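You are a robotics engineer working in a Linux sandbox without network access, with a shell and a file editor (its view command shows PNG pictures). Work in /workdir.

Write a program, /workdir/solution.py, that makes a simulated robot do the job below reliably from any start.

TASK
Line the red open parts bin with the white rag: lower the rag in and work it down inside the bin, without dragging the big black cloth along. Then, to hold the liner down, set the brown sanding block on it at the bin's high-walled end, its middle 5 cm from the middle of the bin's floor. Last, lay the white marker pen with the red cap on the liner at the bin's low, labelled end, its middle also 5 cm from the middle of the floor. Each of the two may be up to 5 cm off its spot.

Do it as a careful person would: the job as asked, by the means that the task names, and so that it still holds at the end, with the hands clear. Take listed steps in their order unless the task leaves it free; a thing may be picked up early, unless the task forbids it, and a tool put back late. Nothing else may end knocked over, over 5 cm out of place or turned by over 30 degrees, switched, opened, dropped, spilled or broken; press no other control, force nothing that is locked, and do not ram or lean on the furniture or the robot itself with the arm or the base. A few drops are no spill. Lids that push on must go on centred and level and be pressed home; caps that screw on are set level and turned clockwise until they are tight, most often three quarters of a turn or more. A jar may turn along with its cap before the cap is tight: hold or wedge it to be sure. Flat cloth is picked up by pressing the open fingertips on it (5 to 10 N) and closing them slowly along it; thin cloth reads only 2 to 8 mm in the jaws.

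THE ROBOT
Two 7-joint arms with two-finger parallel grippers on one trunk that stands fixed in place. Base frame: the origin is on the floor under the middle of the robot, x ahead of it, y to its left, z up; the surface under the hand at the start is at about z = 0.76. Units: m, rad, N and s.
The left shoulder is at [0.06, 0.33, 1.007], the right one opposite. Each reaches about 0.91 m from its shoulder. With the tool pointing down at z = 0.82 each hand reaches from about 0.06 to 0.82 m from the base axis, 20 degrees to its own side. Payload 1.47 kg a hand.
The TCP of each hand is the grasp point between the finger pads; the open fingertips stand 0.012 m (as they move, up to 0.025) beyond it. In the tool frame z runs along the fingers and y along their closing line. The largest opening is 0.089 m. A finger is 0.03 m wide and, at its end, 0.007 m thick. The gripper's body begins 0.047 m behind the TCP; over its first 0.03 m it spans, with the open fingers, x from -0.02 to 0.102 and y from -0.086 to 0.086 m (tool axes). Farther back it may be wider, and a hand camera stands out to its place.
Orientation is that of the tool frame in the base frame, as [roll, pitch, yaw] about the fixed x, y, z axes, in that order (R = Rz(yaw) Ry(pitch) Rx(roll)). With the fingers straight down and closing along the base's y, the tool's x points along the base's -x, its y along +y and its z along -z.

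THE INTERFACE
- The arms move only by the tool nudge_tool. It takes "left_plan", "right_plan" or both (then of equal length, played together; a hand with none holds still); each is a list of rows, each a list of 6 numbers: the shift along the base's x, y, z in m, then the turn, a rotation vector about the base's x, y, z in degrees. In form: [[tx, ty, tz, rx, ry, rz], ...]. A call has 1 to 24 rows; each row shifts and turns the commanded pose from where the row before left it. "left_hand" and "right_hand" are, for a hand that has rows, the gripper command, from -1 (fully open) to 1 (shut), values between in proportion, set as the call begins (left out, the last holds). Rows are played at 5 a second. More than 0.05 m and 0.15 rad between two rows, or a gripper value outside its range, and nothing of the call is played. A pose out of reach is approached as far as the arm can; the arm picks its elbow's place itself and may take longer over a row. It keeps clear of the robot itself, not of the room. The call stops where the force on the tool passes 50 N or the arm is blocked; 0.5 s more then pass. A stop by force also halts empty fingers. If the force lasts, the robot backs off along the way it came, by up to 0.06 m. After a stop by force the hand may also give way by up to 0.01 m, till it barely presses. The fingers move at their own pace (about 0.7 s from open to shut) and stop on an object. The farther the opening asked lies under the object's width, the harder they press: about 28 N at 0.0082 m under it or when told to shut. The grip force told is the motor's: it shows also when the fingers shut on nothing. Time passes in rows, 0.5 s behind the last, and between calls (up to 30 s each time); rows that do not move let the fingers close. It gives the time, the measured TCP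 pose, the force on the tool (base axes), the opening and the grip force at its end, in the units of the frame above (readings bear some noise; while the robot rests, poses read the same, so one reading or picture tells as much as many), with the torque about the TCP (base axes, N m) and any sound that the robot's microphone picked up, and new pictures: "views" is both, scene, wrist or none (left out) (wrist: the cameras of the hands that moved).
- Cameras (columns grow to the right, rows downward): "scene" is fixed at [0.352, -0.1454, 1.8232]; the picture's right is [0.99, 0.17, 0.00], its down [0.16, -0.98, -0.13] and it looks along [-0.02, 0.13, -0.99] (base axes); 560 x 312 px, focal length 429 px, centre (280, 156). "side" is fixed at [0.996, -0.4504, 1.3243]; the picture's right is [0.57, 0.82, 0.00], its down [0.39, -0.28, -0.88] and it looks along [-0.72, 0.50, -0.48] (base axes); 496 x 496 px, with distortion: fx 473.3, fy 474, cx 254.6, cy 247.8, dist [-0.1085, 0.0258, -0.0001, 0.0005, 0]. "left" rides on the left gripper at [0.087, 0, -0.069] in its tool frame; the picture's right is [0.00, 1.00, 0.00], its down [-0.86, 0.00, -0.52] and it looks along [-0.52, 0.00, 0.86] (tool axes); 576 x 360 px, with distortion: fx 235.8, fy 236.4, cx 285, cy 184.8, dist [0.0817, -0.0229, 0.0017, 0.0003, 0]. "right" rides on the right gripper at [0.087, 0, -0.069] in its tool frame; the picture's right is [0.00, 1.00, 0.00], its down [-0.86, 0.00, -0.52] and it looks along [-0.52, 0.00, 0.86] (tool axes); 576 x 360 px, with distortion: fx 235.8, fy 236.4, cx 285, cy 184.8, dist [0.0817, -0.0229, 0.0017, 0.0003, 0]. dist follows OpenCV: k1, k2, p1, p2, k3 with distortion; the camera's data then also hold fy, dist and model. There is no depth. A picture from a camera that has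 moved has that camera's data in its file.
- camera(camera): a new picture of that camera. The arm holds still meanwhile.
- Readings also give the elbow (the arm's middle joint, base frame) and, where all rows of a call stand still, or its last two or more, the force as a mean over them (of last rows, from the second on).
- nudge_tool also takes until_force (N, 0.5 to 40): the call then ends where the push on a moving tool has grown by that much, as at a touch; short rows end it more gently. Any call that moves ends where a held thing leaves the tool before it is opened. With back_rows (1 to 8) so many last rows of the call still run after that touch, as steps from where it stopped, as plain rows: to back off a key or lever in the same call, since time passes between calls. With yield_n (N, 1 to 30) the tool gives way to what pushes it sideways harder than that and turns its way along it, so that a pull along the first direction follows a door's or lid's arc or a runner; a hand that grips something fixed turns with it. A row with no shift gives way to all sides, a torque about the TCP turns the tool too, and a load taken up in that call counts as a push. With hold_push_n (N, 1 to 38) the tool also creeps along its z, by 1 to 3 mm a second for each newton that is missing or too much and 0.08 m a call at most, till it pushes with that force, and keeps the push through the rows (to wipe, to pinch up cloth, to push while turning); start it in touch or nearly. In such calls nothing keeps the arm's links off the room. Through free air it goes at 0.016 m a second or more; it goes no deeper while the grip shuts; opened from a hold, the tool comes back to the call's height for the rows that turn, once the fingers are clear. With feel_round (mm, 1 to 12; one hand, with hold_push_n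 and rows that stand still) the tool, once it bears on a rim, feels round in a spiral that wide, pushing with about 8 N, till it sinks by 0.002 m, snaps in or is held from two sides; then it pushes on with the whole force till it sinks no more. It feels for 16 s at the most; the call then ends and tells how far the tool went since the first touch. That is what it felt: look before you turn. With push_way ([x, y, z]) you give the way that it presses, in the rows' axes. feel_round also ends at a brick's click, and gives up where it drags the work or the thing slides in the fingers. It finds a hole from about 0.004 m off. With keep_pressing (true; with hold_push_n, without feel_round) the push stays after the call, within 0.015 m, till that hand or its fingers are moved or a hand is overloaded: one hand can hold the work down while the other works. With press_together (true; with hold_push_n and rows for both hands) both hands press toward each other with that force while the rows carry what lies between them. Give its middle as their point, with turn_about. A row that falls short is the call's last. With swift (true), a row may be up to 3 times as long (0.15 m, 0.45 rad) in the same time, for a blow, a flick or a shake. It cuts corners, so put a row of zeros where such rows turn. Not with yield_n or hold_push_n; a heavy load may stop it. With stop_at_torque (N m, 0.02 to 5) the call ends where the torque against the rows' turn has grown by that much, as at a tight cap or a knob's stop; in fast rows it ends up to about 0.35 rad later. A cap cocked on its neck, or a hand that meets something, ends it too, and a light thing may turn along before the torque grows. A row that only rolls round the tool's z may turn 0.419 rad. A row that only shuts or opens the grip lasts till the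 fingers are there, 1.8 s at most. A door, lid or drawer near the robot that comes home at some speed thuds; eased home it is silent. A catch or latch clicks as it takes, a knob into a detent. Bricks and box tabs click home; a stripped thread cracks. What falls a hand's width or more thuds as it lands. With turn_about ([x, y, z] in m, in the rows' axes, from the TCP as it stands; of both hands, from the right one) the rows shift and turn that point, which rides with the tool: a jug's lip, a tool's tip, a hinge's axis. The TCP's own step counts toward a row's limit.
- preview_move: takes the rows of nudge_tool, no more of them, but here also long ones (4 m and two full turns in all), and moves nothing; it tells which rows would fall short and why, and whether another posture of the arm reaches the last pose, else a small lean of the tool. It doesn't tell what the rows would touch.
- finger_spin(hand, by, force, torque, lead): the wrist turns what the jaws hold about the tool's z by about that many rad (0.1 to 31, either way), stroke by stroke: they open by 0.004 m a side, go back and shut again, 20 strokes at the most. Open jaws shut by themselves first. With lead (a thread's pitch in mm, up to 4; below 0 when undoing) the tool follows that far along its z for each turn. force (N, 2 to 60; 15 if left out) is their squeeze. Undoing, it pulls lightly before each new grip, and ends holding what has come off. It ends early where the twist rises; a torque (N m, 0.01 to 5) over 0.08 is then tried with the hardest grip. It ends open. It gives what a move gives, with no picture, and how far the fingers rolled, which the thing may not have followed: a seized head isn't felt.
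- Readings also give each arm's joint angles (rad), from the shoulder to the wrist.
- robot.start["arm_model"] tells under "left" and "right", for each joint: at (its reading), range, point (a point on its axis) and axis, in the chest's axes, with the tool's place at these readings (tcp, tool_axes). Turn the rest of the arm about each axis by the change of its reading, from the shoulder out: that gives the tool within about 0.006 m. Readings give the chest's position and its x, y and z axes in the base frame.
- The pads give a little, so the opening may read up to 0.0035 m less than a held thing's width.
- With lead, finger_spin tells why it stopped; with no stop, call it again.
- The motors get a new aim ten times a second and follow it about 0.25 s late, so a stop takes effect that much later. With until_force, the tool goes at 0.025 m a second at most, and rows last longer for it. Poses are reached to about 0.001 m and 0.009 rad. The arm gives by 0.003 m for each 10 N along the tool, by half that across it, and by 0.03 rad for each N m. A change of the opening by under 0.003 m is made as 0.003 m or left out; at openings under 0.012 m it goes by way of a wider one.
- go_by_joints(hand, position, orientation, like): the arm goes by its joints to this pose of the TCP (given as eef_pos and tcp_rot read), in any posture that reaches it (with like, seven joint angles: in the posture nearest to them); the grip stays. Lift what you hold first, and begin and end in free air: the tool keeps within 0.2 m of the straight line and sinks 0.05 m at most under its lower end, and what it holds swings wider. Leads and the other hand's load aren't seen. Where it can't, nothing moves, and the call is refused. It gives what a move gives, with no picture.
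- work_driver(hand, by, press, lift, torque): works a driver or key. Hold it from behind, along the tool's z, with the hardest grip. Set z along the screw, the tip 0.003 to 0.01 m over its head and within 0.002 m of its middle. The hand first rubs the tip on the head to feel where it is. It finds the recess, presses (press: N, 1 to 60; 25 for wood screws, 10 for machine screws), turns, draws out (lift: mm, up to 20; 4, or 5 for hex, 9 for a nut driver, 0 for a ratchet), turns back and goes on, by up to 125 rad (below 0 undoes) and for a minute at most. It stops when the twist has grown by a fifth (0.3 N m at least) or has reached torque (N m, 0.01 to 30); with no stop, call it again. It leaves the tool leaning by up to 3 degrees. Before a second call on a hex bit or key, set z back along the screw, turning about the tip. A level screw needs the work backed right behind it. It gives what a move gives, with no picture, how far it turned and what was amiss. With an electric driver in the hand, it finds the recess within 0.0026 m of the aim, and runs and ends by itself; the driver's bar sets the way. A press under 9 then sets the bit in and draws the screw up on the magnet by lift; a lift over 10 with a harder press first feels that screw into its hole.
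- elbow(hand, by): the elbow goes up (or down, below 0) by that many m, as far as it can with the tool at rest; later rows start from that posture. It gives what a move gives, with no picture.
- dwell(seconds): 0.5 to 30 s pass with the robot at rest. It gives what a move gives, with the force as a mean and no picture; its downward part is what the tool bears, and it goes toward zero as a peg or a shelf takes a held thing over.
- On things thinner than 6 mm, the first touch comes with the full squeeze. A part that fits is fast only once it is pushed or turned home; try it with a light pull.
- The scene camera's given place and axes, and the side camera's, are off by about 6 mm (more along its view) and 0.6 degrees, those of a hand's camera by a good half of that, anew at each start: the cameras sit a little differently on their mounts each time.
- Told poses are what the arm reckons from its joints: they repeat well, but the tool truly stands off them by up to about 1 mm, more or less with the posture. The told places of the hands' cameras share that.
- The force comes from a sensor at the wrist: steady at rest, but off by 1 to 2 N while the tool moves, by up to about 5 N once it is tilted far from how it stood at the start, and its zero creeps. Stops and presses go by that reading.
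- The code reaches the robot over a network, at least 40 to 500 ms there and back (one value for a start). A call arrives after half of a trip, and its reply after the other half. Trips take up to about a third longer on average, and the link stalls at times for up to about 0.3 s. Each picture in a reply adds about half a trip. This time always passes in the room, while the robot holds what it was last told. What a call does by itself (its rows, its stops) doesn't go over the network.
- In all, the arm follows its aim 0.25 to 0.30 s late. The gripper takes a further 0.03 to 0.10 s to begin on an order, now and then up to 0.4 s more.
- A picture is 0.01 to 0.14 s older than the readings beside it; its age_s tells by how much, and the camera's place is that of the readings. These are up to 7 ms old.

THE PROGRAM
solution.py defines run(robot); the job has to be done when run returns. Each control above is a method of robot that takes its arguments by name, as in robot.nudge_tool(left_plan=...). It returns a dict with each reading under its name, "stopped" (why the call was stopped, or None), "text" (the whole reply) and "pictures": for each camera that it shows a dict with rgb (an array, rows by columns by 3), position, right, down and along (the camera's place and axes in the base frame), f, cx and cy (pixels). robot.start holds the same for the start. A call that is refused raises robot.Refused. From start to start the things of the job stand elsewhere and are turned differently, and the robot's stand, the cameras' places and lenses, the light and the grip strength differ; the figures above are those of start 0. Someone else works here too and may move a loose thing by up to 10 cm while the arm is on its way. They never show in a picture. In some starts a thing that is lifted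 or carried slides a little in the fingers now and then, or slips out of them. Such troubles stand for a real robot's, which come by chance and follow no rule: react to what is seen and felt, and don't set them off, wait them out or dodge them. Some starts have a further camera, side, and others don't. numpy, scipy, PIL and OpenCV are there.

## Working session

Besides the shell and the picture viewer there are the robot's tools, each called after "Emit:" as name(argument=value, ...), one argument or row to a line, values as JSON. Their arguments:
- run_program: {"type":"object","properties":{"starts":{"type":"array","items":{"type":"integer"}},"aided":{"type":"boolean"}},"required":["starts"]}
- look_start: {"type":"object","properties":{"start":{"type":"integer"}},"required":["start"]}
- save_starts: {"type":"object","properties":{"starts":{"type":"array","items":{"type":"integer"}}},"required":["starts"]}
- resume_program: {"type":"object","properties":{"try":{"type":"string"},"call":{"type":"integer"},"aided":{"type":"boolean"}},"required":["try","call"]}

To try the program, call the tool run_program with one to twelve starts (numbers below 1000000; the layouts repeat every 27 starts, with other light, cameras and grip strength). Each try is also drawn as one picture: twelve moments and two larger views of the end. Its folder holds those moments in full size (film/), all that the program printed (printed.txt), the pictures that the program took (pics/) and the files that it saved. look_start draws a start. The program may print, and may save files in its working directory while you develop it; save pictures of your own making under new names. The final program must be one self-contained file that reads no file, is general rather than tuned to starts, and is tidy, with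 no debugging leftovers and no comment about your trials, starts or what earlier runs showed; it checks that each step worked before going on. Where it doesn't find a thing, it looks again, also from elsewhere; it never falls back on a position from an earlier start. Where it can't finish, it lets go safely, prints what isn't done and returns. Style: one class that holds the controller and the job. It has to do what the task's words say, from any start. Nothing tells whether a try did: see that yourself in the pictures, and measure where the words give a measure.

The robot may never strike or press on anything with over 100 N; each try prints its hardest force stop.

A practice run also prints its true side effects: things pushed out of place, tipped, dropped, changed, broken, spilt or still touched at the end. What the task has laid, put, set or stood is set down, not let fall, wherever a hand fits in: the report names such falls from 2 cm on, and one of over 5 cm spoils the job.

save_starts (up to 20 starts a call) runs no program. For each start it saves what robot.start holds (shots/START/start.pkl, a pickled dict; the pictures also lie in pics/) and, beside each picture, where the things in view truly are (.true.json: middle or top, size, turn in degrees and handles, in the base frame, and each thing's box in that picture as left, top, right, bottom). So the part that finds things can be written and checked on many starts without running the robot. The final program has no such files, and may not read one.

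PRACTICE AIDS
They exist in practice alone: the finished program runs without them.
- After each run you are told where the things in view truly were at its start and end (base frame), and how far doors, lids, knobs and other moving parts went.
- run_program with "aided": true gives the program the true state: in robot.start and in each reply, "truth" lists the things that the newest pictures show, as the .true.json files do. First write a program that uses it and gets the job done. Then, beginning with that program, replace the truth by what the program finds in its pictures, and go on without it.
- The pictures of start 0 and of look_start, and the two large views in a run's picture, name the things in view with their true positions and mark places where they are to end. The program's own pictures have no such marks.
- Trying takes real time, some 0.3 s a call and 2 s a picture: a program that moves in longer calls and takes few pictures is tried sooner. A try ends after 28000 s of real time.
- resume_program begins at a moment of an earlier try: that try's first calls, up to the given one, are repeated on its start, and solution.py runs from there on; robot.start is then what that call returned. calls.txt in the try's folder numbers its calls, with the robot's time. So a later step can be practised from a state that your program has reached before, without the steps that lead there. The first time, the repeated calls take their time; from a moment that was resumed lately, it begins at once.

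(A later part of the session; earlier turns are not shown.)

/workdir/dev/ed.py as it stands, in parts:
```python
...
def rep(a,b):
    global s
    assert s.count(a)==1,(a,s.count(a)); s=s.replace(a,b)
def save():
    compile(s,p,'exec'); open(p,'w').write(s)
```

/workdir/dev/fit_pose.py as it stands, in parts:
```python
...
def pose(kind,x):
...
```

```bash
cd /workdir; sed -n 420,800p dev/prog.py
```

```text
        pose = stayed if merit(stayed) > 0.93 * merit(pose) else pose
    sight, on, around = match(view, thing, pose)
    seen = sight > (0.6 if before is None else 0.45) and on > (0.7 if thing is BIN else 0.6)
    return pose if seen and around < 0.35 and in_work_area(pose[:3, 3]) else None


def by_the_bin(view, pose, inside):
    """The view for seeking a thing outside the bin, off its label, or inside it.

    Inside, all lies in red shade, and only what is red and narrow can be the pen's cap.
    """
    if not inside:
        return without(view, BIN["shape"]["red"], pose)
    mask = silhouette(view, BIN["shape"]["red"], pose)
    size = int(0.014 * view["focal"][0] / np.linalg.norm(view["position"] - pose[:3, 3])) * 2 + 1
    disc = cv2.getStructuringElement(cv2.MORPH_ELLIPSE, (size, size))
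    narrow = cv2.morphologyEx(np.maximum(view["red"], 1 - cv2.erode(mask, square(5))),
                              cv2.MORPH_TOPHAT, disc)
    return {**view, "cork": view["brown"] * mask, "red": narrow,
            "white": (1 - np.maximum(view["red"], view["brown"])) * mask}


# ---------------------------------------------------------------- the rag

def grown(mask, size):
    return cv2.dilate(mask.astype(np.uint8), square(size)) > 0


def opened(mask, size):
    """The mask without its parts that are narrower than the size."""
    return cv2.morphologyEx(mask.astype(np.uint8), cv2.MORPH_OPEN, square(size)) > 0


def blobs(mask):
    count, labels = cv2.connectedComponents(mask.astype(np.uint8))
    return [labels == label for label in range(1, count)]


def cells_from(mask):
    """How many cells each cell lies outside the mask, below 0 inside it."""
    outside, inside = (cv2.distanceTransform(part.astype(np.uint8), cv2.DIST_L2, 5)
                       for part in (~mask, mask))
    return np.minimum(outside, sum(mask.shape)) - inside


def rag_likeness(patch, light, seen):
    """Above 0 for a patch that is wrinkled, but not striped, and has dark all round it."""
    outside, level = cells_from(patch), np.median(light[patch])
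    ring, inner = (outside > 3) & (outside < 8) & seen, outside < -3
    wrinkles = np.abs(light - cv2.blur(light, (5, 5)))[inner].mean() / level
    if not (ring.any() and 0.014 < wrinkles < 0.055 and 0.06 < light[inner].std() / level < 0.18):
        return 0.0
    return patch.sum() * min(wrinkles, 0.025) * max(0.54 - np.percentile(light[ring], 80) / level, 0)


def locate_rag(view, middle, half):
    """The rag on the table, or None.

    Gives its centre, whether all of it is in sight, its corners from the sharpest on, its points,
    and for each of those how deep it lies in the rag and how far from the black cloth, whose
    hidden edge is taken to run straight.
    """
    cell = 0.003
    ground = level_grid(middle, half, TABLE + 0.004, cell)
    r, g, b = cv2.split(sample(view, view["rgb"], ground))
    seen = sample(view, view["seen"], ground) > 0.99
    light = np.minimum(g, b) * seen
    found = []
    for share in (0.5, 0.62):
        pale = (light > max(share * np.percentile(light, 99.5), 100)) & (r < 1.25 * b)
        for core in blobs(opened(pale, 9)):
            patch = max(blobs(opened(grown(core, 25) & pale, 3)), key=np.sum)
            if 0.011 < patch.sum() * cell ** 2 < 0.055 and in_work_area(ground[patch].mean(axis=0)):
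                found.append((rag_likeness(patch, light, seen), patch))
    likeness, rag = max(found, key=lambda item: item[0], default=(0, None))
    if not likeness:
        return None
    points, outside = ground[rag], cells_from(rag) * cell
    hull = points[cv2.convexHull(points[:, :2].astype(np.float32), returnPoints=False)[:, 0]]
    corners = []
    for corner in sorted(hull, key=lambda end: np.sum(np.linalg.norm(points - end, axis=1) < 0.08)):
        if all(np.linalg.norm(corner - other) > 0.06 for other in corners):
            corners.append(corner)
    tint = cv2.blur((b - r) / (b + r + 1), (3, 3))
    black = (tint > np.median(tint[rag])) & seen & (light < 0.6 * np.median(light[rag]))
    black = opened(black & (outside > 0.008) & (outside < 0.04), 5).astype(np.uint8)
    if black.any():
        paint(black, np.argwhere(black)[:, ::-1])
    cut_off = grown(np.pad(~seen[1:-1, 1:-1], 1, constant_values=True), 5)
    return {"centre": points.mean(axis=0), "whole": not cut_off[rag].any(), "corners": corners,
            "points": points, "depth": -outside[rag], "bare": cells_from(black > 0)[rag] * cell}


def liner_in(view, pose):
    """Points on the bin's floor, whether the rag covers each, and points where it crosses the rim."""
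    floor = level_grid((0, 0), 0.105, FLOOR - TABLE, 0.006).reshape(-1, 3) + (0.003, 0.003, 0)
    floor = floor[np.abs(floor[:, 0]) < 0.062]
    floor = floor[sample(view, view["seen"], carried(pose, floor)) > 0.5]
    x, y = HALF_WIDTH - 0.003, HALF_LENGTH - 0.003
    rim = np.vstack([strand([(-x, -y, RIM), (-x, y, RIM), (x, y, RIM), (x, -y, RIM)], 0.004),
                     strand([(-0.055, -y, LOW_RIM), (0.055, -y, LOW_RIM)], 0.004)])
    red = sample(view, view["red"], carried(pose, floor))
    crossing = sample(view, cv2.erode(view["white"] * view["seen"], square(3)), carried(pose, rim))
    return floor, red < 0.5, rim[crossing > 0.3]


# ---------------------------------------------------------------- the controller and the job

class BinLiner:
    """Does the job, with one hand at a time. A step that can't be finished raises RuntimeError."""

    def __init__(self, robot):
        self.robot = robot
        self.state = robot.start
        self.hand = "left"
        self.camera_offsets = {}
        self.view = None
        self.poses = {}
        self.rag_centre = None
        self.block_on_edge = False
        self.taken_at = None

    # -- readings

    def tool_of(self, hand):
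        pose = frame(self.state[hand + "_eef_pos"])
        pose[:3, :3] = Rotation.from_euler("xyz", self.state[hand + "_tcp_rot"]).as_matrix()
        return pose

    def arm(self, hand):
        """Convex pieces that enclose the links of an arm."""
        joints = [SHOULDER[hand] - 0.27 * UP, SHOULDER[hand], self.state[hand + "_elbow"],
                  *carried(self.tool_of(hand), [-0.25 * UP, -0.06 * UP])]
        cube = box([-0.075] * 3, [0.075] * 3)
        return [np.vstack([cube + a, cube + b]) for a, b in zip(joints, joints[1:])]

    @property
    def tool(self):
        return self.tool_of(self.hand)

    @property
    def gap(self):
        return self.state[self.hand + "_finger_gap"]

    @property
    def bin(self):
        return self.poses.get(BIN["name"])

    @property
    def travel_height(self):
        return CLEAR if self.taken_at is None else CLEAR + SAG

    def outward(self, point):
        """The heading from the shoulder to the point: the middle of the wrist's range there."""
        return bearing(point - SHOULDER[self.hand])

    def twist(self, tool):
        """How far the wrist is turned from the middle of its range in this pose."""
        return wrap(hand_angles(tool)[0] - self.outward(tool[:3, 3]))

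    # -- motion

    def play(self, poses, gap=None, **options):
        """Takes the tool through the poses while the fingers go to the gap.

        False if it was stopped or fell short.
        """
        if gap is not None:
            options[self.hand + "_hand"] = float(np.clip(1 - 2 * gap / OPEN, -1, 1))
        poses = [self.tool] + poses
        for first in range(0, len(poses) - 1, 24):
            part = poses[first:first + 25]
            options[self.hand + "_plan"] = [step_between(*pair) for pair in zip(part, part[1:])]
            self.state = self.robot.nudge_tool(**options)
            rest = np.abs(step_between(self.tool, part[-1]))
            if self.state["stopped"] or rest[:3].max() > 0.012 or rest[3:].max() > 5:
                return False
        return True

    def way(self, goals, step, turn):
        """Poses on the way through the goals. The wrist turns the way that keeps it in range."""
        point, angles, poses = self.tool[:3, 3], hand_angles(self.tool), []
        wrist = np.degrees(self.state[self.hand + "_joint angles"][6])
        expected = self.outward(point) + wrist * np.sign(SHOULDER[self.hand][1])
        angles[0] = expected + wrap(angles[0] - expected)
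        for goal in goals:
            end = hand_angles(goal)
            end[0] = self.outward(goal[:3, 3]) + self.twist(goal)
            count = 1 + int(max(np.linalg.norm(goal[:3, 3] - point) / step,
                                np.abs(end - angles).sum() / turn))
            for share in np.arange(1, count + 1) / count:
                poses.append(hand_pose(point + share * (goal[:3, 3] - point),
                                       *(angles + share * (end - angles))))
            point, angles = goal[:3, 3], end
        return poses

    def move(self, *goals, step=0.04, gap=None):
        return self.play(self.way(goals, step, 8.0) + [goals[-1]], gap)

    def creep(self, goal, force):
        """Goes slowly toward the goal. False if the tool met that force on the way."""
        return self.play(self.way([goal], 0.0075, 2.0), until_force=force)

    def grip(self, gap, **options):
        self.play([self.tool] * 2, gap, **options)

    def above(self, tool):
        """The pose over this one in which the hand clears everything on the table."""
        return self.within_reach(at_height(tool, max(tool[2, 3], self.travel_height)))

    def is_low(self, tool):
        return tool[2, 3] < self.travel_height - 0.012

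    def rise(self):
        return not self.is_low(self.tool) or self.move(self.above(self.tool), step=0.02)

    def route(self, goal):
        """Waypoints over everything on the table to the goal, each within the arm's reach."""
        start = [self.above(self.tool)] if self.is_low(self.tool) else []
        return [self.above(pose) for pose in self.way(start + [goal], 0.2, 40.0)[:-1]] + [goal]

    def travel(self, goal, gap=None, step=0.04):
        return self.rise() and self.move(*self.route(goal), step=step, gap=gap)

    def descend(self, tool, force, beyond=0.0, gap=None):
        """Comes down gently on the pose, or beyond it till a touch. Gives how far above it ends."""
        over = self.above(tool)
        if np.abs(self.tool - over).max() > 0.001 or gap is not None:
            if not self.travel(over, gap, 0.03):
                return np.inf
        self.creep(frame(-beyond * UP) @ tool, force)
        return self.tool[2, 3] - tool[2, 3]

    def reaches(self, goal):
        poses = [self.tool] + self.route(self.above(goal) if self.is_low(goal) else goal) + [goal]
        plan = {self.hand + "_plan": [step_between(*pair) for pair in zip(poses, poses[1:])]}
        return "fall short" not in self.robot.preview_move(**plan)["text"]

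    def within_reach(self, tool):
        """The pose, tilted outward about the fingertips as far as the arm's length demands."""
        tips = carried(tool, finger_reach(SHUT) * UP)
        hinge = np.cross(direction(self.outward(tips)), UP)
        for angle in range(0, 45, 2):
            tilt = np.eye(4)
            tilt[:3, :3] = Rotation.from_rotvec(angle * hinge, True).as_matrix()
            tilted = frame(tips) @ tilt @ frame(-tips) @ tool
            shoulder = carried(np.linalg.inv(tilted), SHOULDER[self.hand])
            if np.hypot(np.hypot(*shoulder[:2]) - 0.076, shoulder[2] + 0.247) < 0.625:
                break
        return tilted

    def best(self, options):
        """The best of the options (merit, tool pose, ...) that the arm reaches from above."""
        def cost(option):
            return 2e-4 * max(abs(self.twist(option[1])) - 120, 0) - option[0]

        failed = []
        for option in sorted(options, key=cost):
            angles = hand_angles(option[1])
            if abs(self.twist(option[1])) > 168 or any(
                    np.abs(wrap(angles - other)).max() < 9 for other in failed):
                continue
            if self.reaches(option[1]):
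                return option
            failed.append(angles)
        return None

    def release(self, by):
        self.taken_at = None
        self.grip(self.gap + by)
        self.rise()

    def park(self):
        """Moves the hand out of the way. What it still holds goes back where it was taken."""
        if self.taken_at is not None and self.gap > 0.0008:
            self.descend(self.taken_at, 3.5, 0.01)
            self.release(0.012)
        self.taken_at = None
        side = np.sign(SHOULDER[self.hand][1])
        self.travel(hand_pose((0.32, 0.52 * side, 1.12), 0.0, LEAN), OPEN)

    def change_hands(self):
        self.park()
        self.hand = "left" if self.hand == "right" else "right"

    def use_hand_for(self, point):
        """Changes hands if the other one is clearly nearer to the point or spares a stretch."""
        distances = {hand: np.linalg.norm(point - shoulder) for hand, shoulder in SHOULDER.items()}
        margin = 0.1 if distances[self.hand] < 0.72 else 0.02
        if distances[self.hand] > min(distances.values()) + margin:
            self.change_hands()
            if self.bin is not None and self.hand not in self.camera_offsets:
                self.calibrate()

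    # -- looking

    def look(self, camera=None):
        """A new view from a fixed camera or, if none is named, from the working hand."""
        picture = self.robot.camera(camera=camera or self.hand)["pictures"][camera or self.hand]
        if camera:
            self.view = without(make_view(picture), self.arm("left") + self.arm("right"), frame())
        else:
            offset = self.tool[:3, :3] @ self.camera_offsets.get(self.hand, np.zeros(3))
            self.view = without(make_view(picture, offset), fingers(self.gap), self.tool, 6)
        return self.view

    def look_at(self, point, distance, heading=None, leans=(LEAN, 35, 50)):
        """A view of the point from that far away, with the open fingers beside it."""
        anchor = CAMERA + distance * np.array([-np.sin(0.33), 0.0, np.cos(0.33)])
        ahead = self.outward(point)
        turn = self.twist(self.tool) if heading is None else wrap(heading - ahead)
        for lean, share in itertools.product(leans, (1, 0.6, 0)):
            pose = hand_pose(point, ahead + share * np.clip(turn, -135, 135), lean, anchor=anchor)
            if self.reaches(pose):
                self.travel(pose, OPEN)
                break
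        return self.look()

    def searching_views(self):
        """One view of the work place after another, each with the middle of what it shows."""
        middle = np.array([0.5, 0.0, TABLE])
        yield self.look(), middle
        for camera in ("scene", "side"):
            if camera in self.robot.start["pictures"]:
                yield self.look(camera), middle
        for x, y in ((0.4, 0.0), (0.7, 0.0), (0.7, -0.3), (0.35, -0.35), (0.35, 0.3), (0.25, 0.0)):
            point = np.array([x, y, TABLE])
            self.use_hand_for(point)
            yield self.look_at(point, 0.5), point

    def in_bin(self, point):
        x, y, _ = carried(np.linalg.inv(self.bin), point)
        return abs(x) < HALF_WIDTH and abs(y) < HALF_LENGTH

    def sight(self, thing, middle, half, inside):
        """Finds the block or the pen in the last view, inside the bin or outside, and notes it."""
        view = by_the_bin(self.view, self.bin, inside)
        middle = (*middle[:2], FLOOR if inside else TABLE)
        stances = (BLOCK, BLOCK_ON_EDGE) if thing is BLOCK else (thing,)
        fits = [(stance, locate(view, stance, middle, half)) for stance in stances]
        fits = [fit for fit in fits if fit[1] is not None]
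        if not fits:
            return None
        stance, pose = max(fits, key=lambda fit: score(view, *fit) * (1.15 if fit[0] is thing else 1))
        self.poses[thing["name"]] = pose
        self.block_on_edge = stance is BLOCK_ON_EDGE
        return pose

    def sight_near(self, thing, pose):
        """Finds the thing near the pose. A cap that lies over the bin's red shows only in part."""
        inside = self.in_bin(pose[:3, 3])
        found = self.sight(thing, pose[:3, 3], 0.2, inside)
        if found is None and inside and thing is PEN:
            view = by_the_bin(self.view, self.bin, inside)
            pose = settle(view, PEN, at_height(pose, FLOOR), ON_LEVEL)
            if match(view, PEN, pose)[1] > 0.18:
                found = self.poses[PEN["name"]] = pose
        return found

    def bin_stayed(self):
        """Measures the bin anew in the last view. False if it isn't seen where it was."""
        before = self.bin
        pose = locate(self.view, BIN, before[:3, 3], 0.25, before)
        if pose is None:
            return False
        self.poses[BIN["name"]] = pose
        return apart(pose, before) < 0.015 and pose[:3, 0] @ before[:3, 0] > 0.99

    def find_bin(self):
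        """Finds the bin and measures its pose from straight above."""
        known = [self.bin] if self.bin is not None else []
        sought = (locate(view, BIN, middle, 0.5) for view, middle in self.searching_views())
        for guess in itertools.chain(known, sought):
            for _ in range(3):
                if guess is None:
                    break
                pose = locate(self.look_at(guess[:3, 3], 0.39), BIN, guess[:3, 3], 0.25, self.bin)
                if pose is not None and apart(pose, guess) < 0.03:
                    self.poses[BIN["name"]] = pose
                    return
                guess = pose
```

```bash
cd /workdir; sed -n 800,1200p dev/prog.py
```

```text
                guess = pose
        raise RuntimeError("the red bin is nowhere to be seen")

    def calibrate(self):
        """Learns from two opposite views of the bin how far off the hand's camera sits."""
        point, sights = self.bin[:3, 3], []
        first = 90 if self.twist(self.tool) > 0 else -90
        for turn in (first, -first):
            view = self.look_at(point, 0.36, self.outward(point) + turn)
            sights.append((self.tool, locate(view, BIN, point, 0.25, self.bin)))
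        (tool, pose), (other_tool, other_pose) = sights
        self.camera_offsets[self.hand] = np.zeros(3)
        if pose is not None and other_pose is not None and apart(pose, other_pose) < 0.03:
            axes = frame(yaw=hand_angles(tool)[0]) - frame(yaw=hand_angles(other_tool)[0])
            error = np.linalg.lstsq(axes[:2, :2], (pose - other_pose)[:2, 3], rcond=None)[0]
            if np.linalg.norm(error) < 0.015:
                self.camera_offsets[self.hand] = hand_pose((0, 0, 0), 0, LEAN)[:2, :3].T @ error
        self.look()
        if not self.bin_stayed():
            self.find_bin()

    def find(self, thing):
        """Finds the block or the pen and measures its pose from straight above."""
        known = [self.poses[thing["name"]]] if thing["name"] in self.poses else []
        sought = (self.sight(thing, *region) for _, middle in self.searching_views()
                  for region in ((middle, 0.6, False), (self.bin[:3, 3], 0.15, True)))
        for guess in itertools.chain(known, sought):
            for _ in range(3):
                if guess is None:
                    break
                self.use_hand_for(guess[:3, 3])
                self.look_at(guess[:3, 3], 0.35)
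                self.bin_stayed()
                pose = self.sight_near(thing, guess)
                if pose is not None and apart(pose, guess) < 0.04:
                    return pose
                guess = pose
        raise RuntimeError(f"the {thing['name']} is nowhere to be seen")

    def find_rag(self):
        """Finds the rag on the table and measures it from above."""
        known = [self.rag_centre] if self.rag_centre is not None else []
        sought = (locate_rag(view, middle, 0.6) for view, middle in self.searching_views())
        for guess in itertools.chain(known, (rag["centre"] for rag in sought if rag)):
            for distance, turn in ((0.42, 0), (0.42, 0), (0.5, 0), (0.42, 90), (0.42, -90)):
                self.use_hand_for(guess)
                view = self.look_at(guess, distance, self.outward(guess) + turn, (30, 45))
                rag = locate_rag(view, guess, 0.42)
                if rag is None:
                    break
                if rag["whole"] and np.linalg.norm(rag["centre"] - guess) < 0.12:
                    self.rag_centre = rag["centre"]
                    return rag
                guess = rag["centre"]
        raise RuntimeError("the white rag is nowhere to be seen")

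    def obstacles(self, point, but=None):
        """What a hand that works at the point has to keep clear of."""
        others = [solid(thing, self.poses[thing["name"]]) for thing in (BLOCK, PEN)
                  if thing is not but and thing["name"] in self.poses]
        return others + (bin_walls(self.bin) if self.in_bin(point) else [solid(BIN, self.bin)])

    # -- the rag

    def press(self, point, shift=STILL, force=3.0, on=None, turn=0.0, leans=(0, 10, LEAN)):
        """Presses the fingertips down at the point and draws them along by the shift and the turn.

        On a thing they stand spread along it or, close to a wall, rolled away from that.
        False if there is no room for the hand.
        """
        axis = bearing((self.bin if on is None else self.poses[on["name"]])[:3, 0])
        if on is None:
            styles = itertools.product([TOGETHER], range(0, 360, 15), leans, [0])
        else:
            styles = [*itertools.product([SPREAD], (90, -90), (*leans, 30), [0]),
                      *itertools.product([TOGETHER], (0, 180), (0, LEAN), (25, -25, 35, -35))]
        obstacles, present, options = self.obstacles(point, on), hand_angles(self.tool)[0], []
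        for gap, heading, lean, roll in styles:
            edge = (-0.016 * np.sign(lean), (gap / 2 + 0.007) * np.sign(roll), finger_reach(gap))
            tool = self.within_reach(hand_pose(point, axis + heading, lean, roll, edge))
            stroke = [frame(point + part * shift, part * turn) @ frame(-point) for part in (0, 0.5, 1)]
            room = min(clearance(carried(move @ tool, hand_points(gap)), obstacles) for move in stroke)
            if room > 0.002:
                effort = 1e-4 * (lean + 3 * abs(roll)) + 1e-5 * abs(wrap(axis + heading - present))
                options.append((min(room, 0.015) - effort, tool, gap, stroke[-1]))
        plan = self.best(options)
        if plan is None:
            return False
        _, tool, gap, stroke = plan
        if self.descend(tool, force, 0.015, gap) < 0.02 and (any(shift) or turn):
            poses = [self.tool] * 2 + self.way([stroke @ self.tool], 0.006, 3.0)
            self.play(poses, hold_push_n=force, push_way=[0, 0, -1])
        self.rise()
        return True

    def slide_rag(self, rag, along, needed):
        """Slides the rag sideways off the black cloth, pressing where it lies on the bare bench."""
        points, across = rag["points"], np.cross(UP, along)
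        across = across * np.sign(np.cov(points @ across, rag["bare"])[0, 1])
        usable = (rag["depth"] > 0.014) & (np.abs((points - rag["centre"]) @ along + 0.06) < 0.012)
        if usable.any():
            self.press(points[usable][np.argmax(rag["bare"][usable])], needed * across, 4.0)

    def holds_rag(self):
        return 0.0008 < self.gap < 0.014

    def pinches(self, rag):
        """The clear ways to pinch the rag by a corner: (merit, tool pose, side, point).

        The sharper the corner, the better. The camera stands at the side, 90 or -90, from the rag.
        """
        options = []
        for side in (90, -90):
            strain = max(abs(self.twist(self.laying_pose(place, side))) for place in LAYING_PATH)
            for (rank, corner), roll in itertools.product(enumerate(rag["corners"]), (0, 6, -6)):
                axis = bearing(rag["centre"] - corner)
                point = corner + PINCH_DEPTH * direction(axis)
                tool = self.within_reach(tips_at(point, PINCH_GAP, axis + side, 0, roll))
                room = clearance(carried(tool, hand_points(PINCH_GAP)), self.obstacles(point))
                if room > 0.002:
                    effort = 0.1 * rank + 1e-3 * abs(roll) + 3e-4 * max(strain - 110, 0)
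                    options.append((min(room, 0.008) - effort, tool, side, point))
        return options

    def lift_rag(self, choosy):
        """One try to lift the rag alone. Gives the side on which the camera stands, or None."""
        rag = self.find_rag()
        plan = self.best(self.pinches(rag))
        if plan is None:
            raise RuntimeError("there is no room to take hold of the rag")
        _, tool, side, point = plan
        bare = rag["bare"][np.argmin(np.linalg.norm(rag["points"] - point, axis=1))]
        if bare < 0.027 and choosy:
            self.slide_rag(rag, direction(bearing(rag["centre"] - point)), min(0.056 - bare, 0.08))
            return None
        if self.descend(tool, 4.0, 0.02, PINCH_GAP) > 0.012:
            return None
        self.grip(PINCH_GAP, hold_push_n=5.0)
        self.grip(SHUT, hold_push_n=5.0)
        self.move(at_height(self.tool, self.tool[2, 3] + 0.015), step=0.005)
        firm = self.gap > FOLD or not choosy
        if firm and self.creep(at_height(self.tool, self.tool[2, 3] + 0.06), 2.5) and self.holds_rag():
            top = TABLE + LAYING_PATH[0][2] + finger_reach(SHUT)
            self.travel(self.above(at_height(tool, top)), step=0.02)
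            if self.holds_rag():
                self.taken_at = tool
                return side
        elif self.holds_rag():
            self.creep(tool, 3.0)
        self.grip(PINCH_GAP)
        return None

    def laying_pose(self, place, side):
        heading = bearing(self.bin[:3, 1]) + side
        return self.within_reach(tips_at(carried(self.bin, place), SHUT, heading))

    def lay_rag(self, side):
        """Lays the hanging rag out in the bin, underside up."""
        for _ in range(3):
            self.travel(self.laying_pose(LAYING_PATH[0], side), step=0.03)
            self.look()
            if not self.holds_rag() or self.bin_stayed():
                break
        if self.holds_rag():
            self.move(*[self.laying_pose(place, side) for place in LAYING_PATH[1:-1]], step=0.015)
        if self.holds_rag():
            self.creep(self.laying_pose(LAYING_PATH[-1], side), 5.0)
        self.rag_centre = at_height(self.tool, TABLE)[:3, 3]
        self.release(0.016)

    def work_rag_down(self):
        """Spreads the rag, tucks it in and presses it down. False if it isn't in the bin."""
        spreads, pressed = 2, False
        for _ in range(10):
            self.find_bin()
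            floor, lined, crossing = liner_in(self.view, self.bin)
            if lined.mean() < 0.2:
                return False
            spread = 2.2 * (floor * ~lined[:, None]).mean(axis=0) * (1, 1, 0)
            if len(crossing) > 2:
                shift, spreads = -0.6 * crossing.mean(axis=0) * (1, 1, 0), 0
            elif spreads and np.linalg.norm(spread) > 0.012:
                shift, spreads = spread, spreads - 1
            elif pressed:
                return True
            else:
                for thing in (PEN, BLOCK):
                    self.press(carried(self.bin, (0, thing["spot"], FLOOR - TABLE)))
                pressed = True
                continue
            shift = np.clip(shift, (-0.02, -0.06, 0), (0.02, 0.06, 0))
            start = floor[lined][np.argmin(np.linalg.norm(floor[lined] + shift / 2, axis=1))]
            self.press(carried(self.bin, start), self.bin[:3, :3] @ shift)
            pressed = False
        print("A part of the rag still hangs over the bin's rim.")
        return True

    def line_bin(self):
        for attempt in range(8):
            side = self.lift_rag(choosy=attempt % 4 < 3)
            if side is not None:
                self.lay_rag(side)
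                if self.work_rag_down():
                    return
        raise RuntimeError("the rag won't come into the bin")

    # -- the block and the pen

    def holds(self, thing):
        return abs(self.gap - thing["size"][1]) < 0.008

    def in_fingers(self, thing, held):
        """The thing's pose in the tool frame as the last view shows it, starting from held."""
        pose = settle(self.view, thing, self.tool @ held, LENGTHWISE)
        return np.linalg.inv(self.tool) @ pose

    def grasps(self, thing, pose, hazards):
        """The clear ways to take the thing: (merit, tool pose, opening, pose in the tool, room)."""
        obstacles = self.obstacles(pose[:3, 3], thing) + hazards
        (ahead, height), options = thing["hold"], []
        for end, (gap, sidestep) in itertools.product((0, 180), thing["jaws"]):
            heading = bearing(pose[:3, 0]) + end
            point = pose[:3, 3] + ahead * direction(heading) + height * UP
            centred = tips_at(point, thing["size"][1], heading, LEAN)
            tool = centred @ frame((0, sidestep, 0))
            room = clearance(carried(tool, hand_points(gap)), obstacles)
            if room > 0.001:
                merit = min(room, 0.012) + 0.2 * gap - 0.5 * abs(sidestep)
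                options.append((merit, tool, gap, np.linalg.inv(centred) @ pose, room))
        return options

    def make_room(self, thing, pose, hazards):
        """Draws and turns the thing toward the nearest pose in which the fingers fit round it."""
        obstacles = self.obstacles(pose[:3, 3], thing) + hazards
        moves = []
        for distance, angle, turn in itertools.product(
                (0.006, 0.012, 0.02, 0.035, 0.055), range(0, 360, 30), range(-45, 46, 15)):
            goal = pose @ frame(distance * direction(angle), turn)
            if clearance(carried(goal, footprint(thing)), obstacles) > 0:
                rooms = [option[-1] for option in self.grasps(thing, goal, hazards)]
                merit = min(max(rooms, default=0), 0.01) - 0.05 * distance - 4e-5 * abs(turn)
                moves += [(merit, distance * direction(angle), turn)] if rooms else []
        for _, shift, turn in sorted(moves, key=lambda move: -move[0])[:12]:
            point = thing["size"][2] * UP
            if thing is PEN:
                # It rolls half as far as the fingertips go sideways, and has to stay under them.
                shift[1] = np.clip(2 * shift[1], -0.024, 0.024)
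                point[1] = -shift[1] / 4
            if self.press(carried(pose, point), pose[:3, :3] @ shift, on=thing, turn=turn):
                return

    def topple_block(self, pose, hazards):
        """Draws the block that stands on edge over, with the fingertips' edge, where there is room."""
        obstacles = self.obstacles(pose[:3, 3], BLOCK) + hazards
        top = pose[:3, 3] + BLOCK_ON_EDGE["size"][2] * UP
        shifts = sorted((0.04 * pose[:3, 1], -0.04 * pose[:3, 1]),
                        key=lambda shift: -clearance(np.array([pose[:3, 3] + shift]), obstacles))
        for shift in shifts:
            if self.press(top, shift, on=BLOCK, leans=(LEAN,)):
                return

    def pick(self, thing, pose):
        """One try to lift the thing. Gives its pose in the tool frame, or None."""
        hazards = sander(self.view, pose[:3, 3])
        if self.block_on_edge:
            self.topple_block(pose, hazards)
            return None
        plan = self.best(self.grasps(thing, pose, hazards))
        if plan is None:
            self.make_room(thing, pose, hazards)
            return None
        self.travel(self.above(plan[1]), OPEN)
        self.look()
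        self.sight_near(thing, pose)
        before, pose = pose, self.poses[thing["name"]]
        if apart(pose, before) > 0.015:
            return None
        same_end = [option for option in self.grasps(thing, pose, hazards)
                    if option[1][:3, 0] @ plan[1][:3, 0] > 0]
        _, tool, gap, held, _ = max(same_end, key=lambda option: option[0], default=plan)
        if self.descend(tool, 4.0, gap=gap) > 0.008:
            return None
        self.grip(SHUT)
        if self.holds(thing):
            self.look()
            if np.linalg.norm((self.in_fingers(thing, held) - held)[:3, 3]) < 0.012:
                self.taken_at = tool
                self.rise()
                if self.holds(thing):
                    return held
        self.taken_at = None
        self.grip(gap)
        return None

    def plan_setting(self, thing, held, margin):
        """(merit, tool pose, the thing's pose) for setting the thing down by its spot.

        The gripper only fits between the walls when it stands about diagonally to them.
        """
        obstacles = self.obstacles(self.bin[:3, 3], thing)
        gripper = hand_points(self.gap + thing["release"])
        outline = footprint(thing)
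        options = []
        for turn, slant, x, back in itertools.product(
                (0, 180), (38, 43, 48, 132, 137, 142), (-0.008, -0.004, 0, 0.004, 0.008),
                (-0.005, 0.0, 0.005, 0.01, 0.015, 0.02, 0.03)):
            y = thing["spot"] - back * np.sign(thing["spot"])
            pose = self.bin @ frame((x, y, FLOOR - TABLE), turn + slant)
            tool = pose @ np.linalg.inv(held)
            room = min(clearance(carried(tool, gripper), obstacles),
                       clearance(carried(pose, outline), obstacles) + 0.002)
            if room > 0:
                effort = 0.15 * np.hypot(x, back) + 1e-5 * abs(self.twist(tool) - self.twist(self.tool))
                options.append((min(room, margin) - effort, tool, pose))
        plan = self.best(options)
        if plan is None:
            raise RuntimeError(f"there is no room in the bin for the {thing['name']}")
        return plan

    def set_down(self, thing, held):
        """Sets the held thing down by its spot. False if it left the fingers well above it."""
        for touches in range(5):
            margin = 0.01 + 0.004 * touches
            for looks in range(3):
                over = self.above(self.plan_setting(thing, held, margin)[1])
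                self.travel(self.above(frame(0.04 * looks * UP) @ over), step=0.03)
                if not self.holds(thing):
                    return False
                self.look()
                held = self.in_fingers(thing, held)
                self.view = without(self.view, sum(thing["shape"].values(), []), self.tool @ held, 6)
                if self.bin_stayed():
                    break
            height = self.descend(self.plan_setting(thing, held, margin)[1], 3.5, 0.015)
            if not self.holds(thing):
                return height < 0.02
            if height < 0.02 + 0.006 * touches:
                return True
        raise RuntimeError(f"the {thing['name']} doesn't go down into the bin")

    def set_aside(self, thing, held, place):
        """Sets the held thing down on the table at the place. False if the hand can't get there."""
        obstacles = self.obstacles(place[:3, 3], thing)
        gripper = hand_points(self.gap + thing["release"])
        tools = [place @ frame(yaw=turn) @ np.linalg.inv(held) for turn in (0, 180)]
        options = [(clearance(carried(tool, gripper), obstacles), tool) for tool in tools]
        plan = self.best([option for option in options if option[0] > 0])
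        if plan is not None:
            self.descend(plan[1], 3.5, 0.015)
        return plan is not None

    def put_in(self, thing):
        """Brings the thing to its spot. If it falls into the bin, it is taken out to begin anew."""
        name, is_set, origin = thing["name"], False, None
        for tries in range(16):
            pose = self.find(thing)
            off = apart(pose, self.bin @ frame((0, thing["spot"], 0)))
            if off < 0.042 and is_set:
                print(f"The {name} is set down {100 * off:.1f} cm from its spot.")
                return
            if off < 0.042 and tries >= 12:
                print(f"The {name} fell onto its spot and could not be set down anew.")
                return
            held, is_set = self.pick(thing, pose), False
            if held is None:
                continue
            inside = self.in_bin(pose[:3, 3])
            origin = pose if origin is None and not inside else origin
            aside = inside and origin is not None and self.set_aside(thing, held, origin)
            is_set = not aside and self.set_down(thing, held)
            self.poses[name] = at_height(self.tool @ held, TABLE)
            self.release(thing["release"])
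            if aside and thing is BLOCK:
                self.work_rag_down()
        raise RuntimeError(f"the {name} won't come onto its spot")

    # -- the job

    def prepare(self):
        self.change_hands()
        self.find_bin()
        self.calibrate()

    def run(self):
        steps = [("finding the bin", self.prepare), ("lining the bin", self.line_bin),
                 ("setting the block on the liner", lambda: self.put_in(BLOCK)),
                 ("laying the pen on the liner", lambda: self.put_in(PEN))]
        try:
            while steps:
                steps[0][1]()
                steps.pop(0)
        except (RuntimeError, self.robot.Refused) as trouble:
            print(f"Stopped, as {trouble}. Not done: {', '.join(name for name, _ in steps)}.")
        self.park()


def run(robot):
    BinLiner(robot).run()
```

```bash
cd /workdir; cat dev/harness.py; cat dev/ed.py; cat dev/binpics.py; cat dev/vw.py; ls runs | tail -30
```

```text
"""dev harness: logs the program's estimates against the truth (aided runs only)"""
import sys,time,pickle,os; sys.path.insert(0,'/workdir/dev')
import prog
from prog import *
NAMES={'red bin':'red parts bin','sanding block':'sanding block','marker pen':'marker pen'}
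def log(*a): print(*a,file=open('log.txt','a'))
class Spy:
    def __init__(s,r): s._r=r; s.start=r.start; s.Refused=r.Refused; s.T={t['name']:t for t in r.start.get('truth',[])}; s.fresh=set(); s.n=0; s.t=0; s.t0=time.time()
    def __getattr__(s,k):
        f=getattr(s._r,k)
        def g(**kw):
            out=f(**kw); s.n+=k!='preview_move'; s.t=out.get('time_s',s.t)
            if k=='nudge_tool':
                h='left' if 'left_plan' in kw else 'right'
                log(f"#{s.n} t={s.t:.1f}/{time.time()-s.t0:.0f} {h[0]} n={len(kw[h+'_plan'])}",*[f'{a[:5]}={b:.2f}' for a,b in kw.items() if isinstance(b,float)],np.round(out[h+'_eef_pos'],3).tolist(),'F',out[h+'_contact_force'],'gap',out[h+'_finger_gap'],'J7',round(out[h+'_joint angles'][6],1),(out['stopped'] or '')[:80].replace('stopped in','STOP').replace('the force on the tool changed','force'))
            if out.get('truth'):
                s.fresh={t['name'] for t in out['truth']}
                for t in out['truth']:
                    o=s.T.get(t['name'])
                    if o and 'centre' in t and t['name'] in NAMES.values() and np.linalg.norm(np.subtract(o['centre'],t['centre']))>0.008: log('  truth',t['name'],o['centre'],o.get('yaw'),'->',t['centre'],t.get('yaw'),t.get('tilt'))
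                    s.T[t['name']]=t
            if k=='preview_move' and 'fall short' in out['text']: log('  preview:',out['text'][:200].replace('\n',' '))
            if k=='camera': s.pic=out['pictures'][kw['camera']]
            return out
        return g
class Dev(BinLiner):
    def __init__(s,r):
        super().__init__(Spy(r)); L,R,N=prog.locate,prog.locate_rag,prog.liner_in
        def locate(view,thing,*a):
            P=L(view,thing,*a)
            log(f'  #{s.robot.n} see',thing['name']+(' EDGE' if thing is BLOCK_ON_EDGE else ''),None if P is None else f"{np.round(P[:3,3],3)} {s.err(thing,P)} {np.round(match(view,thing,P),2)} sc {score(view,thing,P):.0f}"); return P
        def locate_rag(*a):
            g=R(*a); t=s.robot.T.get('white rag')
            log(f'  #{s.robot.n} see rag',g and (g['whole'],np.round(g['corners'][0],3),np.round(g['centre'],3),round(len(g['points'])*9e-6,3),t and t['own_corners'][0])); return g
        def liner_in(v,P):
            f,l,c=N(v,P); t=s.robot.T.get('white rag'); I=np.linalg.inv(P)
            log(f'  #{s.robot.n} liner',round(l.mean(),2),np.round(2.2*(f*~l[:,None]).mean(0)[:2],3),len(c),np.round(c.mean(0),3) if len(c) else '',t and np.round(carried(I,[t['centre']]+t['own_corners']),3).tolist(),t and t['top_z']); return f,l,c
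        prog.locate,prog.locate_rag,prog.liner_in=locate,locate_rag,liner_in
    def look(s,camera=None):
        v=super().look(camera); os.makedirs('views',exist_ok=True)
        pickle.dump(dict(pic=s.robot.pic,camera=camera,tool=s.tool,gap=s.gap,offset=np.array(s.robot.pic['position'])-v['position'],bin=s.bin,truth=dict(s.robot.T),fresh=s.robot.fresh),open(f'view{s.robot.n:03d}.pkl','wb')); return v
    def err(s,thing,P):
        t=s.robot.T.get(NAMES[thing['name']])
        if t is None: return ''
        e=(carried(P,(0,0,thing['size'][2]/2))-t['centre'])*1000; dy=wrap(bearing(P[:3,0])-t['yaw'])
        if thing['name']==BLOCK['name']: dy=wrap(2*dy)/2
        return f"err {np.round(e,1)} {dy:.1f} tilt {t['tilt']}"+('' if t['name'] in s.robot.fresh else ' (stale)')
    def in_fingers(s,thing,held):
        H=super().in_fingers(thing,held)
        log('  in_fingers',s.err(thing,s.tool@held),'->',s.err(thing,s.tool@H)); return H
    def calibrate(s): super().calibrate(); log('  calib',s.hand,np.round(s.camera_offsets[s.hand],4))
    def best(s,options):
        o=super().best(options)
        log('  best',len(options),None if o is None else f"{o[0]:.4f} {np.round(hand_angles(o[1]))} tw {s.twist(o[1]):.0f}"); return o
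    def press(s,point,shift=(0,0,0),*a,**k):
        log('  press',np.round(point,3),np.round(shift,3),k.get('turn','')); return super().press(point,np.array(shift,float),*a,**k)
    def grab(s,th):
        for i in range(12):
            h=s.pick(th,s.find(th))
            if h is not None: print('held',th['name'],'after',i+1); return h
        raise RuntimeError('TEST no hold of '+th['name'])
    def drop(s,th,h,goal):
        """test aid: lets the thing fall from the goal pose"""
        for flip in (0,180):
            T=goal@frame(yaw=flip)@np.linalg.inv(h)
            if abs(s.twist(T))<150 and s.reaches(T): break
        s.descend(T,3.5); log('  DROP',th['name'],np.round(carried(np.linalg.inv(s.bin),(s.tool@h)[:3,3]),3))
        s.poses[th['name']]=at_height(s.tool@h,TABLE); s.release(.012)
p='/workdir/dev/prog.py'; s=open(p).read()
def swap(a,b,new):
    global s
    i=s.index(a); j=s.index(b,i); s=s[:i]+new+s[j:]
def rep(a,b):
    global s
    assert s.count(a)==1,(a,s.count(a)); s=s.replace(a,b)
def save():
    compile(s,p,'exec'); open(p,'w').write(s)
"""crops round the bin of all wrist pictures that show it from above: RUNDIR x y"""
import sys; sys.path.insert(0,'/workdir/dev')
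from vw import *
ims=[]
for a in sys.argv[1:]:
    run,x,y=a.split(','); P=np.array([float(x),float(y),TABLE+.05])
    for f in sorted(glob.glob(f'runs/{run}/pics/*[tf]t.png')+glob.glob(f'runs/{run}/pics/*right.png'))[3:]:
        v,T=loadp(f); c=project(v,P)
        if np.linalg.norm(v['position'][:2]-P[:2])<.16 and v['position'][2]>1.07 and int(os.path.basename(f)[:3])>30:
            ims.append(label(crop(v,v['rgb'].clip(0,255).astype(np.uint8),P,.17,280),run[4:]+' '+os.path.basename(f)[:5]))
grid(ims,6)
"""helpers for the harness's pickled views"""
import sys,pickle,glob,os; sys.path.insert(0,'/workdir/dev')
import importlib,prog
from prog import *
NAMES={'red bin':'red parts bin','sanding block':'sanding block','marker pen':'marker pen'}
def loadv(f):
    d=pickle.load(open(f,'rb'))
    d['view']=make_view(d['pic']) if d['camera'] else without(make_view(d['pic'],d['offset']),fingers(d['gap']),d['tool'],6)
    return d
def loadp(f,gap=OPEN):
    """view from a run's pics/NNN_cam.png"""
    import json
    p=json.load(open(f[:-4]+'.json')); p['rgb']=cv2.imread(f)[:,:,::-1].copy()
    if f.endswith(('scene.png','side.png')): return make_view(p),None
    A=np.array([p['right'],p['down'],p['along']]).T
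    M=np.array([[0,1,0],[-.857,0,-.515],[-.515,0,.857]]).T
    T=np.eye(4); T[:3,:3]=Rotation.from_matrix(A@M.T).as_matrix(); T[:3,3]=p['position']-T[:3,:3]@CAMERA
    return without(make_view(p),fingers(gap),T,6),T
def tpose(d,thing):
    t=d['truth'][NAMES[thing['name']]]
    return frame(np.array(t['centre'])-thing['size'][2]/2*UP,t['yaw'])
def outline(im,v,pieces,pose,col):
    m=silhouette(v,pieces,pose); c,_=cv2.findContours(m,cv2.RETR_LIST,cv2.CHAIN_APPROX_NONE); cv2.drawContours(im,c,-1,col,1)
def cmap(v):
    m=np.zeros_like(v['rgb'])
    for k,c in (('red',(255,0,0)),('cork',(0,255,0)),('white',(200,200,200)),('blue',(0,0,255))): m+=v[k][...,None]*np.array(c,np.float32)
    return m.clip(0,255).astype(np.uint8)
def grid(ims,cols,out='/workdir/dev/m.png'):
    H=max(i.shape[0] for i in ims); W=max(i.shape[1] for i in ims)
    ims=[cv2.copyMakeBorder(np.ascontiguousarray(i),0,H-i.shape[0],0,W-i.shape[1],0) for i in ims]
    while len(ims)%cols: ims.append(0*ims[0])
    cv2.imwrite(out,np.vstack([np.hstack(ims[i:i+cols]) for i in range(0,len(ims),cols)])[:,:,::-1])
def label(im,t): cv2.putText(im,t,(4,14),0,.45,(255,255,0),1); return im
def crop(v,im,point,half=0.16,size=360):
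    c=project(v,point); z=(np.asarray(point)-v['position'])@v['axes'][:,2]; r=half*v['focal'][0]/z
    M=np.array([[size/2/r,0,size/2-c[0]*size/2/r],[0,size/2/r,size/2-c[1]*size/2/r]])
    return cv2.warpAffine(im,M,(size,size),flags=cv2.INTER_CUBIC)
if __name__=='__main__':
    cols=int(sys.argv[1]); ims=[]
    for f in sys.argv[2:]:
        d=loadv(f); v=d['view']; P=tpose(d,BIN)[:3,3]+0.05*UP
        a=label(crop(v,v['rgb'].clip(0,255).astype(np.uint8),P,.19),f[5:]); b=crop(v,cmap(v),P,.19)
        ims.append(np.vstack([a,b]))
    grid(ims,cols)
022_start104
022_start105
023_start104
024_start104
025_start1
025_start101
025_start103
025_start104
025_start105
025_start11
025_start16
025_start18
025_start2
025_start25
025_start26
025_start8
026_start10
026_start12
026_start14
026_start17
026_start19
026_start3
027_start10
027_start12
027_start14
027_start17
027_start20
027_start3
028_start2
029_start2
```

```bash
cd /workdir; python - <<'E'
import sys; sys.path.insert(0,'dev')
from ed import *
import ed
ed.rep("""        shifts = sorted((0.04 * pose[:3, 1], -0.04 * pose[:3, 1]),""","""        shifts = sorted((0.058 * pose[:3, 1], -0.058 * pose[:3, 1]),""")
ed.save()
E
grep -n "press\|STOP\|best" runs/029_start2/log.txt | cut -c1-200 | head -40
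```

```text
22:  press [ 0.453 -0.196  0.822] [ 0.03  -0.027 -0.   ] 
23:  best 20 0.0129 [138.  20.   0.] tw 118
25:#16 t=148.5/63 r n=16 until=3.00 [0.448, -0.191, 0.85] F [-0.5, -0.6, 1.2] gap 0.03 J7 -2.0 STOP row 15 (right hand): force by as much as was 
34:  press [ 0.464 -0.205  0.822] [ 0.031 -0.025 -0.   ] 
35:  best 20 0.0130 [142.  20.   0.] tw 124
37:#22 t=161.9/97 r n=16 until=3.00 [0.46, -0.202, 0.85] F [0.2, -0.2, 0.5] gap 0.0304 J7 -2.0 STOP row 16 (right hand): force by as much as was 
46:  press [ 0.474 -0.211  0.822] [ 0.032 -0.024 -0.   ] 
47:  best 20 0.0130 [144.  20.   0.] tw 127
49:#28 t=175.2/131 r n=16 until=3.00 [0.469, -0.208, 0.85] F [0.1, -0.5, 0.6] gap 0.0296 J7 -2.1 STOP row 16 (right hand): force by as much as was 
57:  press [ 0.506 -0.234  0.822] [-0.032  0.024  0.   ] 
58:  best 20 0.0112 [-36.  20.   0.] tw -48
61:#35 t=193.7/161 r n=16 until=3.00 [0.511, -0.238, 0.85] F [-0.2, -0.3, 0.4] gap 0.0304 J7 1.4 STOP row 16 (right hand): force by as much as was 
68:  press [ 0.512 -0.236  0.822] [ 0.032 -0.024 -0.   ] 
69:  best 20 0.0130 [-37.  20.   0.] tw -48
71:#41 t=207.8/186 r n=16 until=3.00 [0.518, -0.24, 0.85] F [-0.2, -0.6, 1.0] gap 0.03 J7 1.4 STOP row 16 (right hand): force by as much as was 
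80:  best 10 0.0292 [52. 20.  0.] tw 40
88:#52 t=230.9/235 r n=11 [0.53, -0.227, 0.865] F [0.0, -0.6, -0.1] gap 0.0 J7 -1.2 STOP row 5 (right hand): the held thing left the tool; the commanded pose 
95:  best 10 0.0292 [51. 20.  0.] tw 39
103:#63 t=251.5/278 r n=11 [0.53, -0.226, 0.895] F [-0.1, -0.2, -0.6] gap 0.0 J7 -1.0 STOP row 6 (right hand): the held thing left the tool; the commanded pose 
110:  best 10 0.0292 [49. 20.  0.] tw 36
120:  best 152 0.0044 [119.  20.   0.] tw 68
125:  best 172 0.0044 [120.  20.   0.] tw 68
129:#79 t=288.5/358 r n=3 until=3.50 [0.412, 0.121, 0.797] F [-0.2, -0.2, -0.8] gap 0.062 J7 -1.9 STOP row 2 (right hand): force by as much as was a
```

Emit:
resume_program(
  try="019_start2",
  call=67,
  aided=true,
)

```text
start 2: the program crashed; ended at 383 s after 147 calls; force stops 0; side effects: none; picture: runs/030_start2/film.png
truly, at the start (base frame, m): white rag middle [0.728, -0.035, 0.771], its own corners [[0.571, -0.034, 0.762], [0.65, -0.093, 0.761], [0.902, -0.116, 0.761], [0.785, 0.069, 0.761]], 90% lying open; red parts bin middle [0.414, 0.066, 0.822], turned -18.0 degrees; sanding block middle [0.456, -0.193, 0.775], turned 7.0 degrees; reject bin top [0.414, 0.066, 0.764], turned -18.0 degrees; marker pen middle [0.446, 0.3, 0.769], turned -93.0 degrees
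truly, at the end (base frame, m): white rag middle [0.728, -0.035, 0.771], its own corners [[0.571, -0.034, 0.762], [0.65, -0.093, 0.761], [0.902, -0.116, 0.761], [0.785, 0.069, 0.761]], 90% lying open; red parts bin middle [0.414, 0.066, 0.822], turned -18.0 degrees; sanding block middle [0.506, -0.234, 0.791], turned 48.0 degrees; reject bin top [0.414, 0.066, 0.764], turned -18.0 degrees; marker pen middle [0.446, 0.3, 0.769], turned -93.0 degrees; sander lever middle [0.63, -0.421, 0.867], turned to -11.0 degrees (shut -11.0, open 1.0); air sander middle [0.63, -0.434, 0.818], turned -90.0 degrees; sander pad middle [0.63, -0.41, 0.768], turned to -0.0 degrees (shut 0.0, open 360.0); used P240 sanding disc middle [0.63, -0.41, 0.76], turned -90.0 degrees
truly, parts that move: sander lever turns from -11 (shut) to 1 (open) degrees: -11 at the start, -11 to -11 on the way, -11 at the end; sander pad turns from 0 (shut) to 360 (open) degrees: -0 at the start, -0 to -0 on the way, -0 at the end; blow gun trigger turns from 0 (shut) to 15 (open) degrees: -0 at the start, -0 to -0 on the way, -0 at the end
Traceback (most recent call last):
  File "solution.py", line 5, in run
    d.put_in(BLOCK); d.park()
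    ~~~~~~~~^^^^^^^
  File "/workdir/dev/prog.py", line 1174, in put_in
    raise RuntimeError(f"the {name} won't come onto its spot")
RuntimeError: the sanding block won't come onto its spot
```

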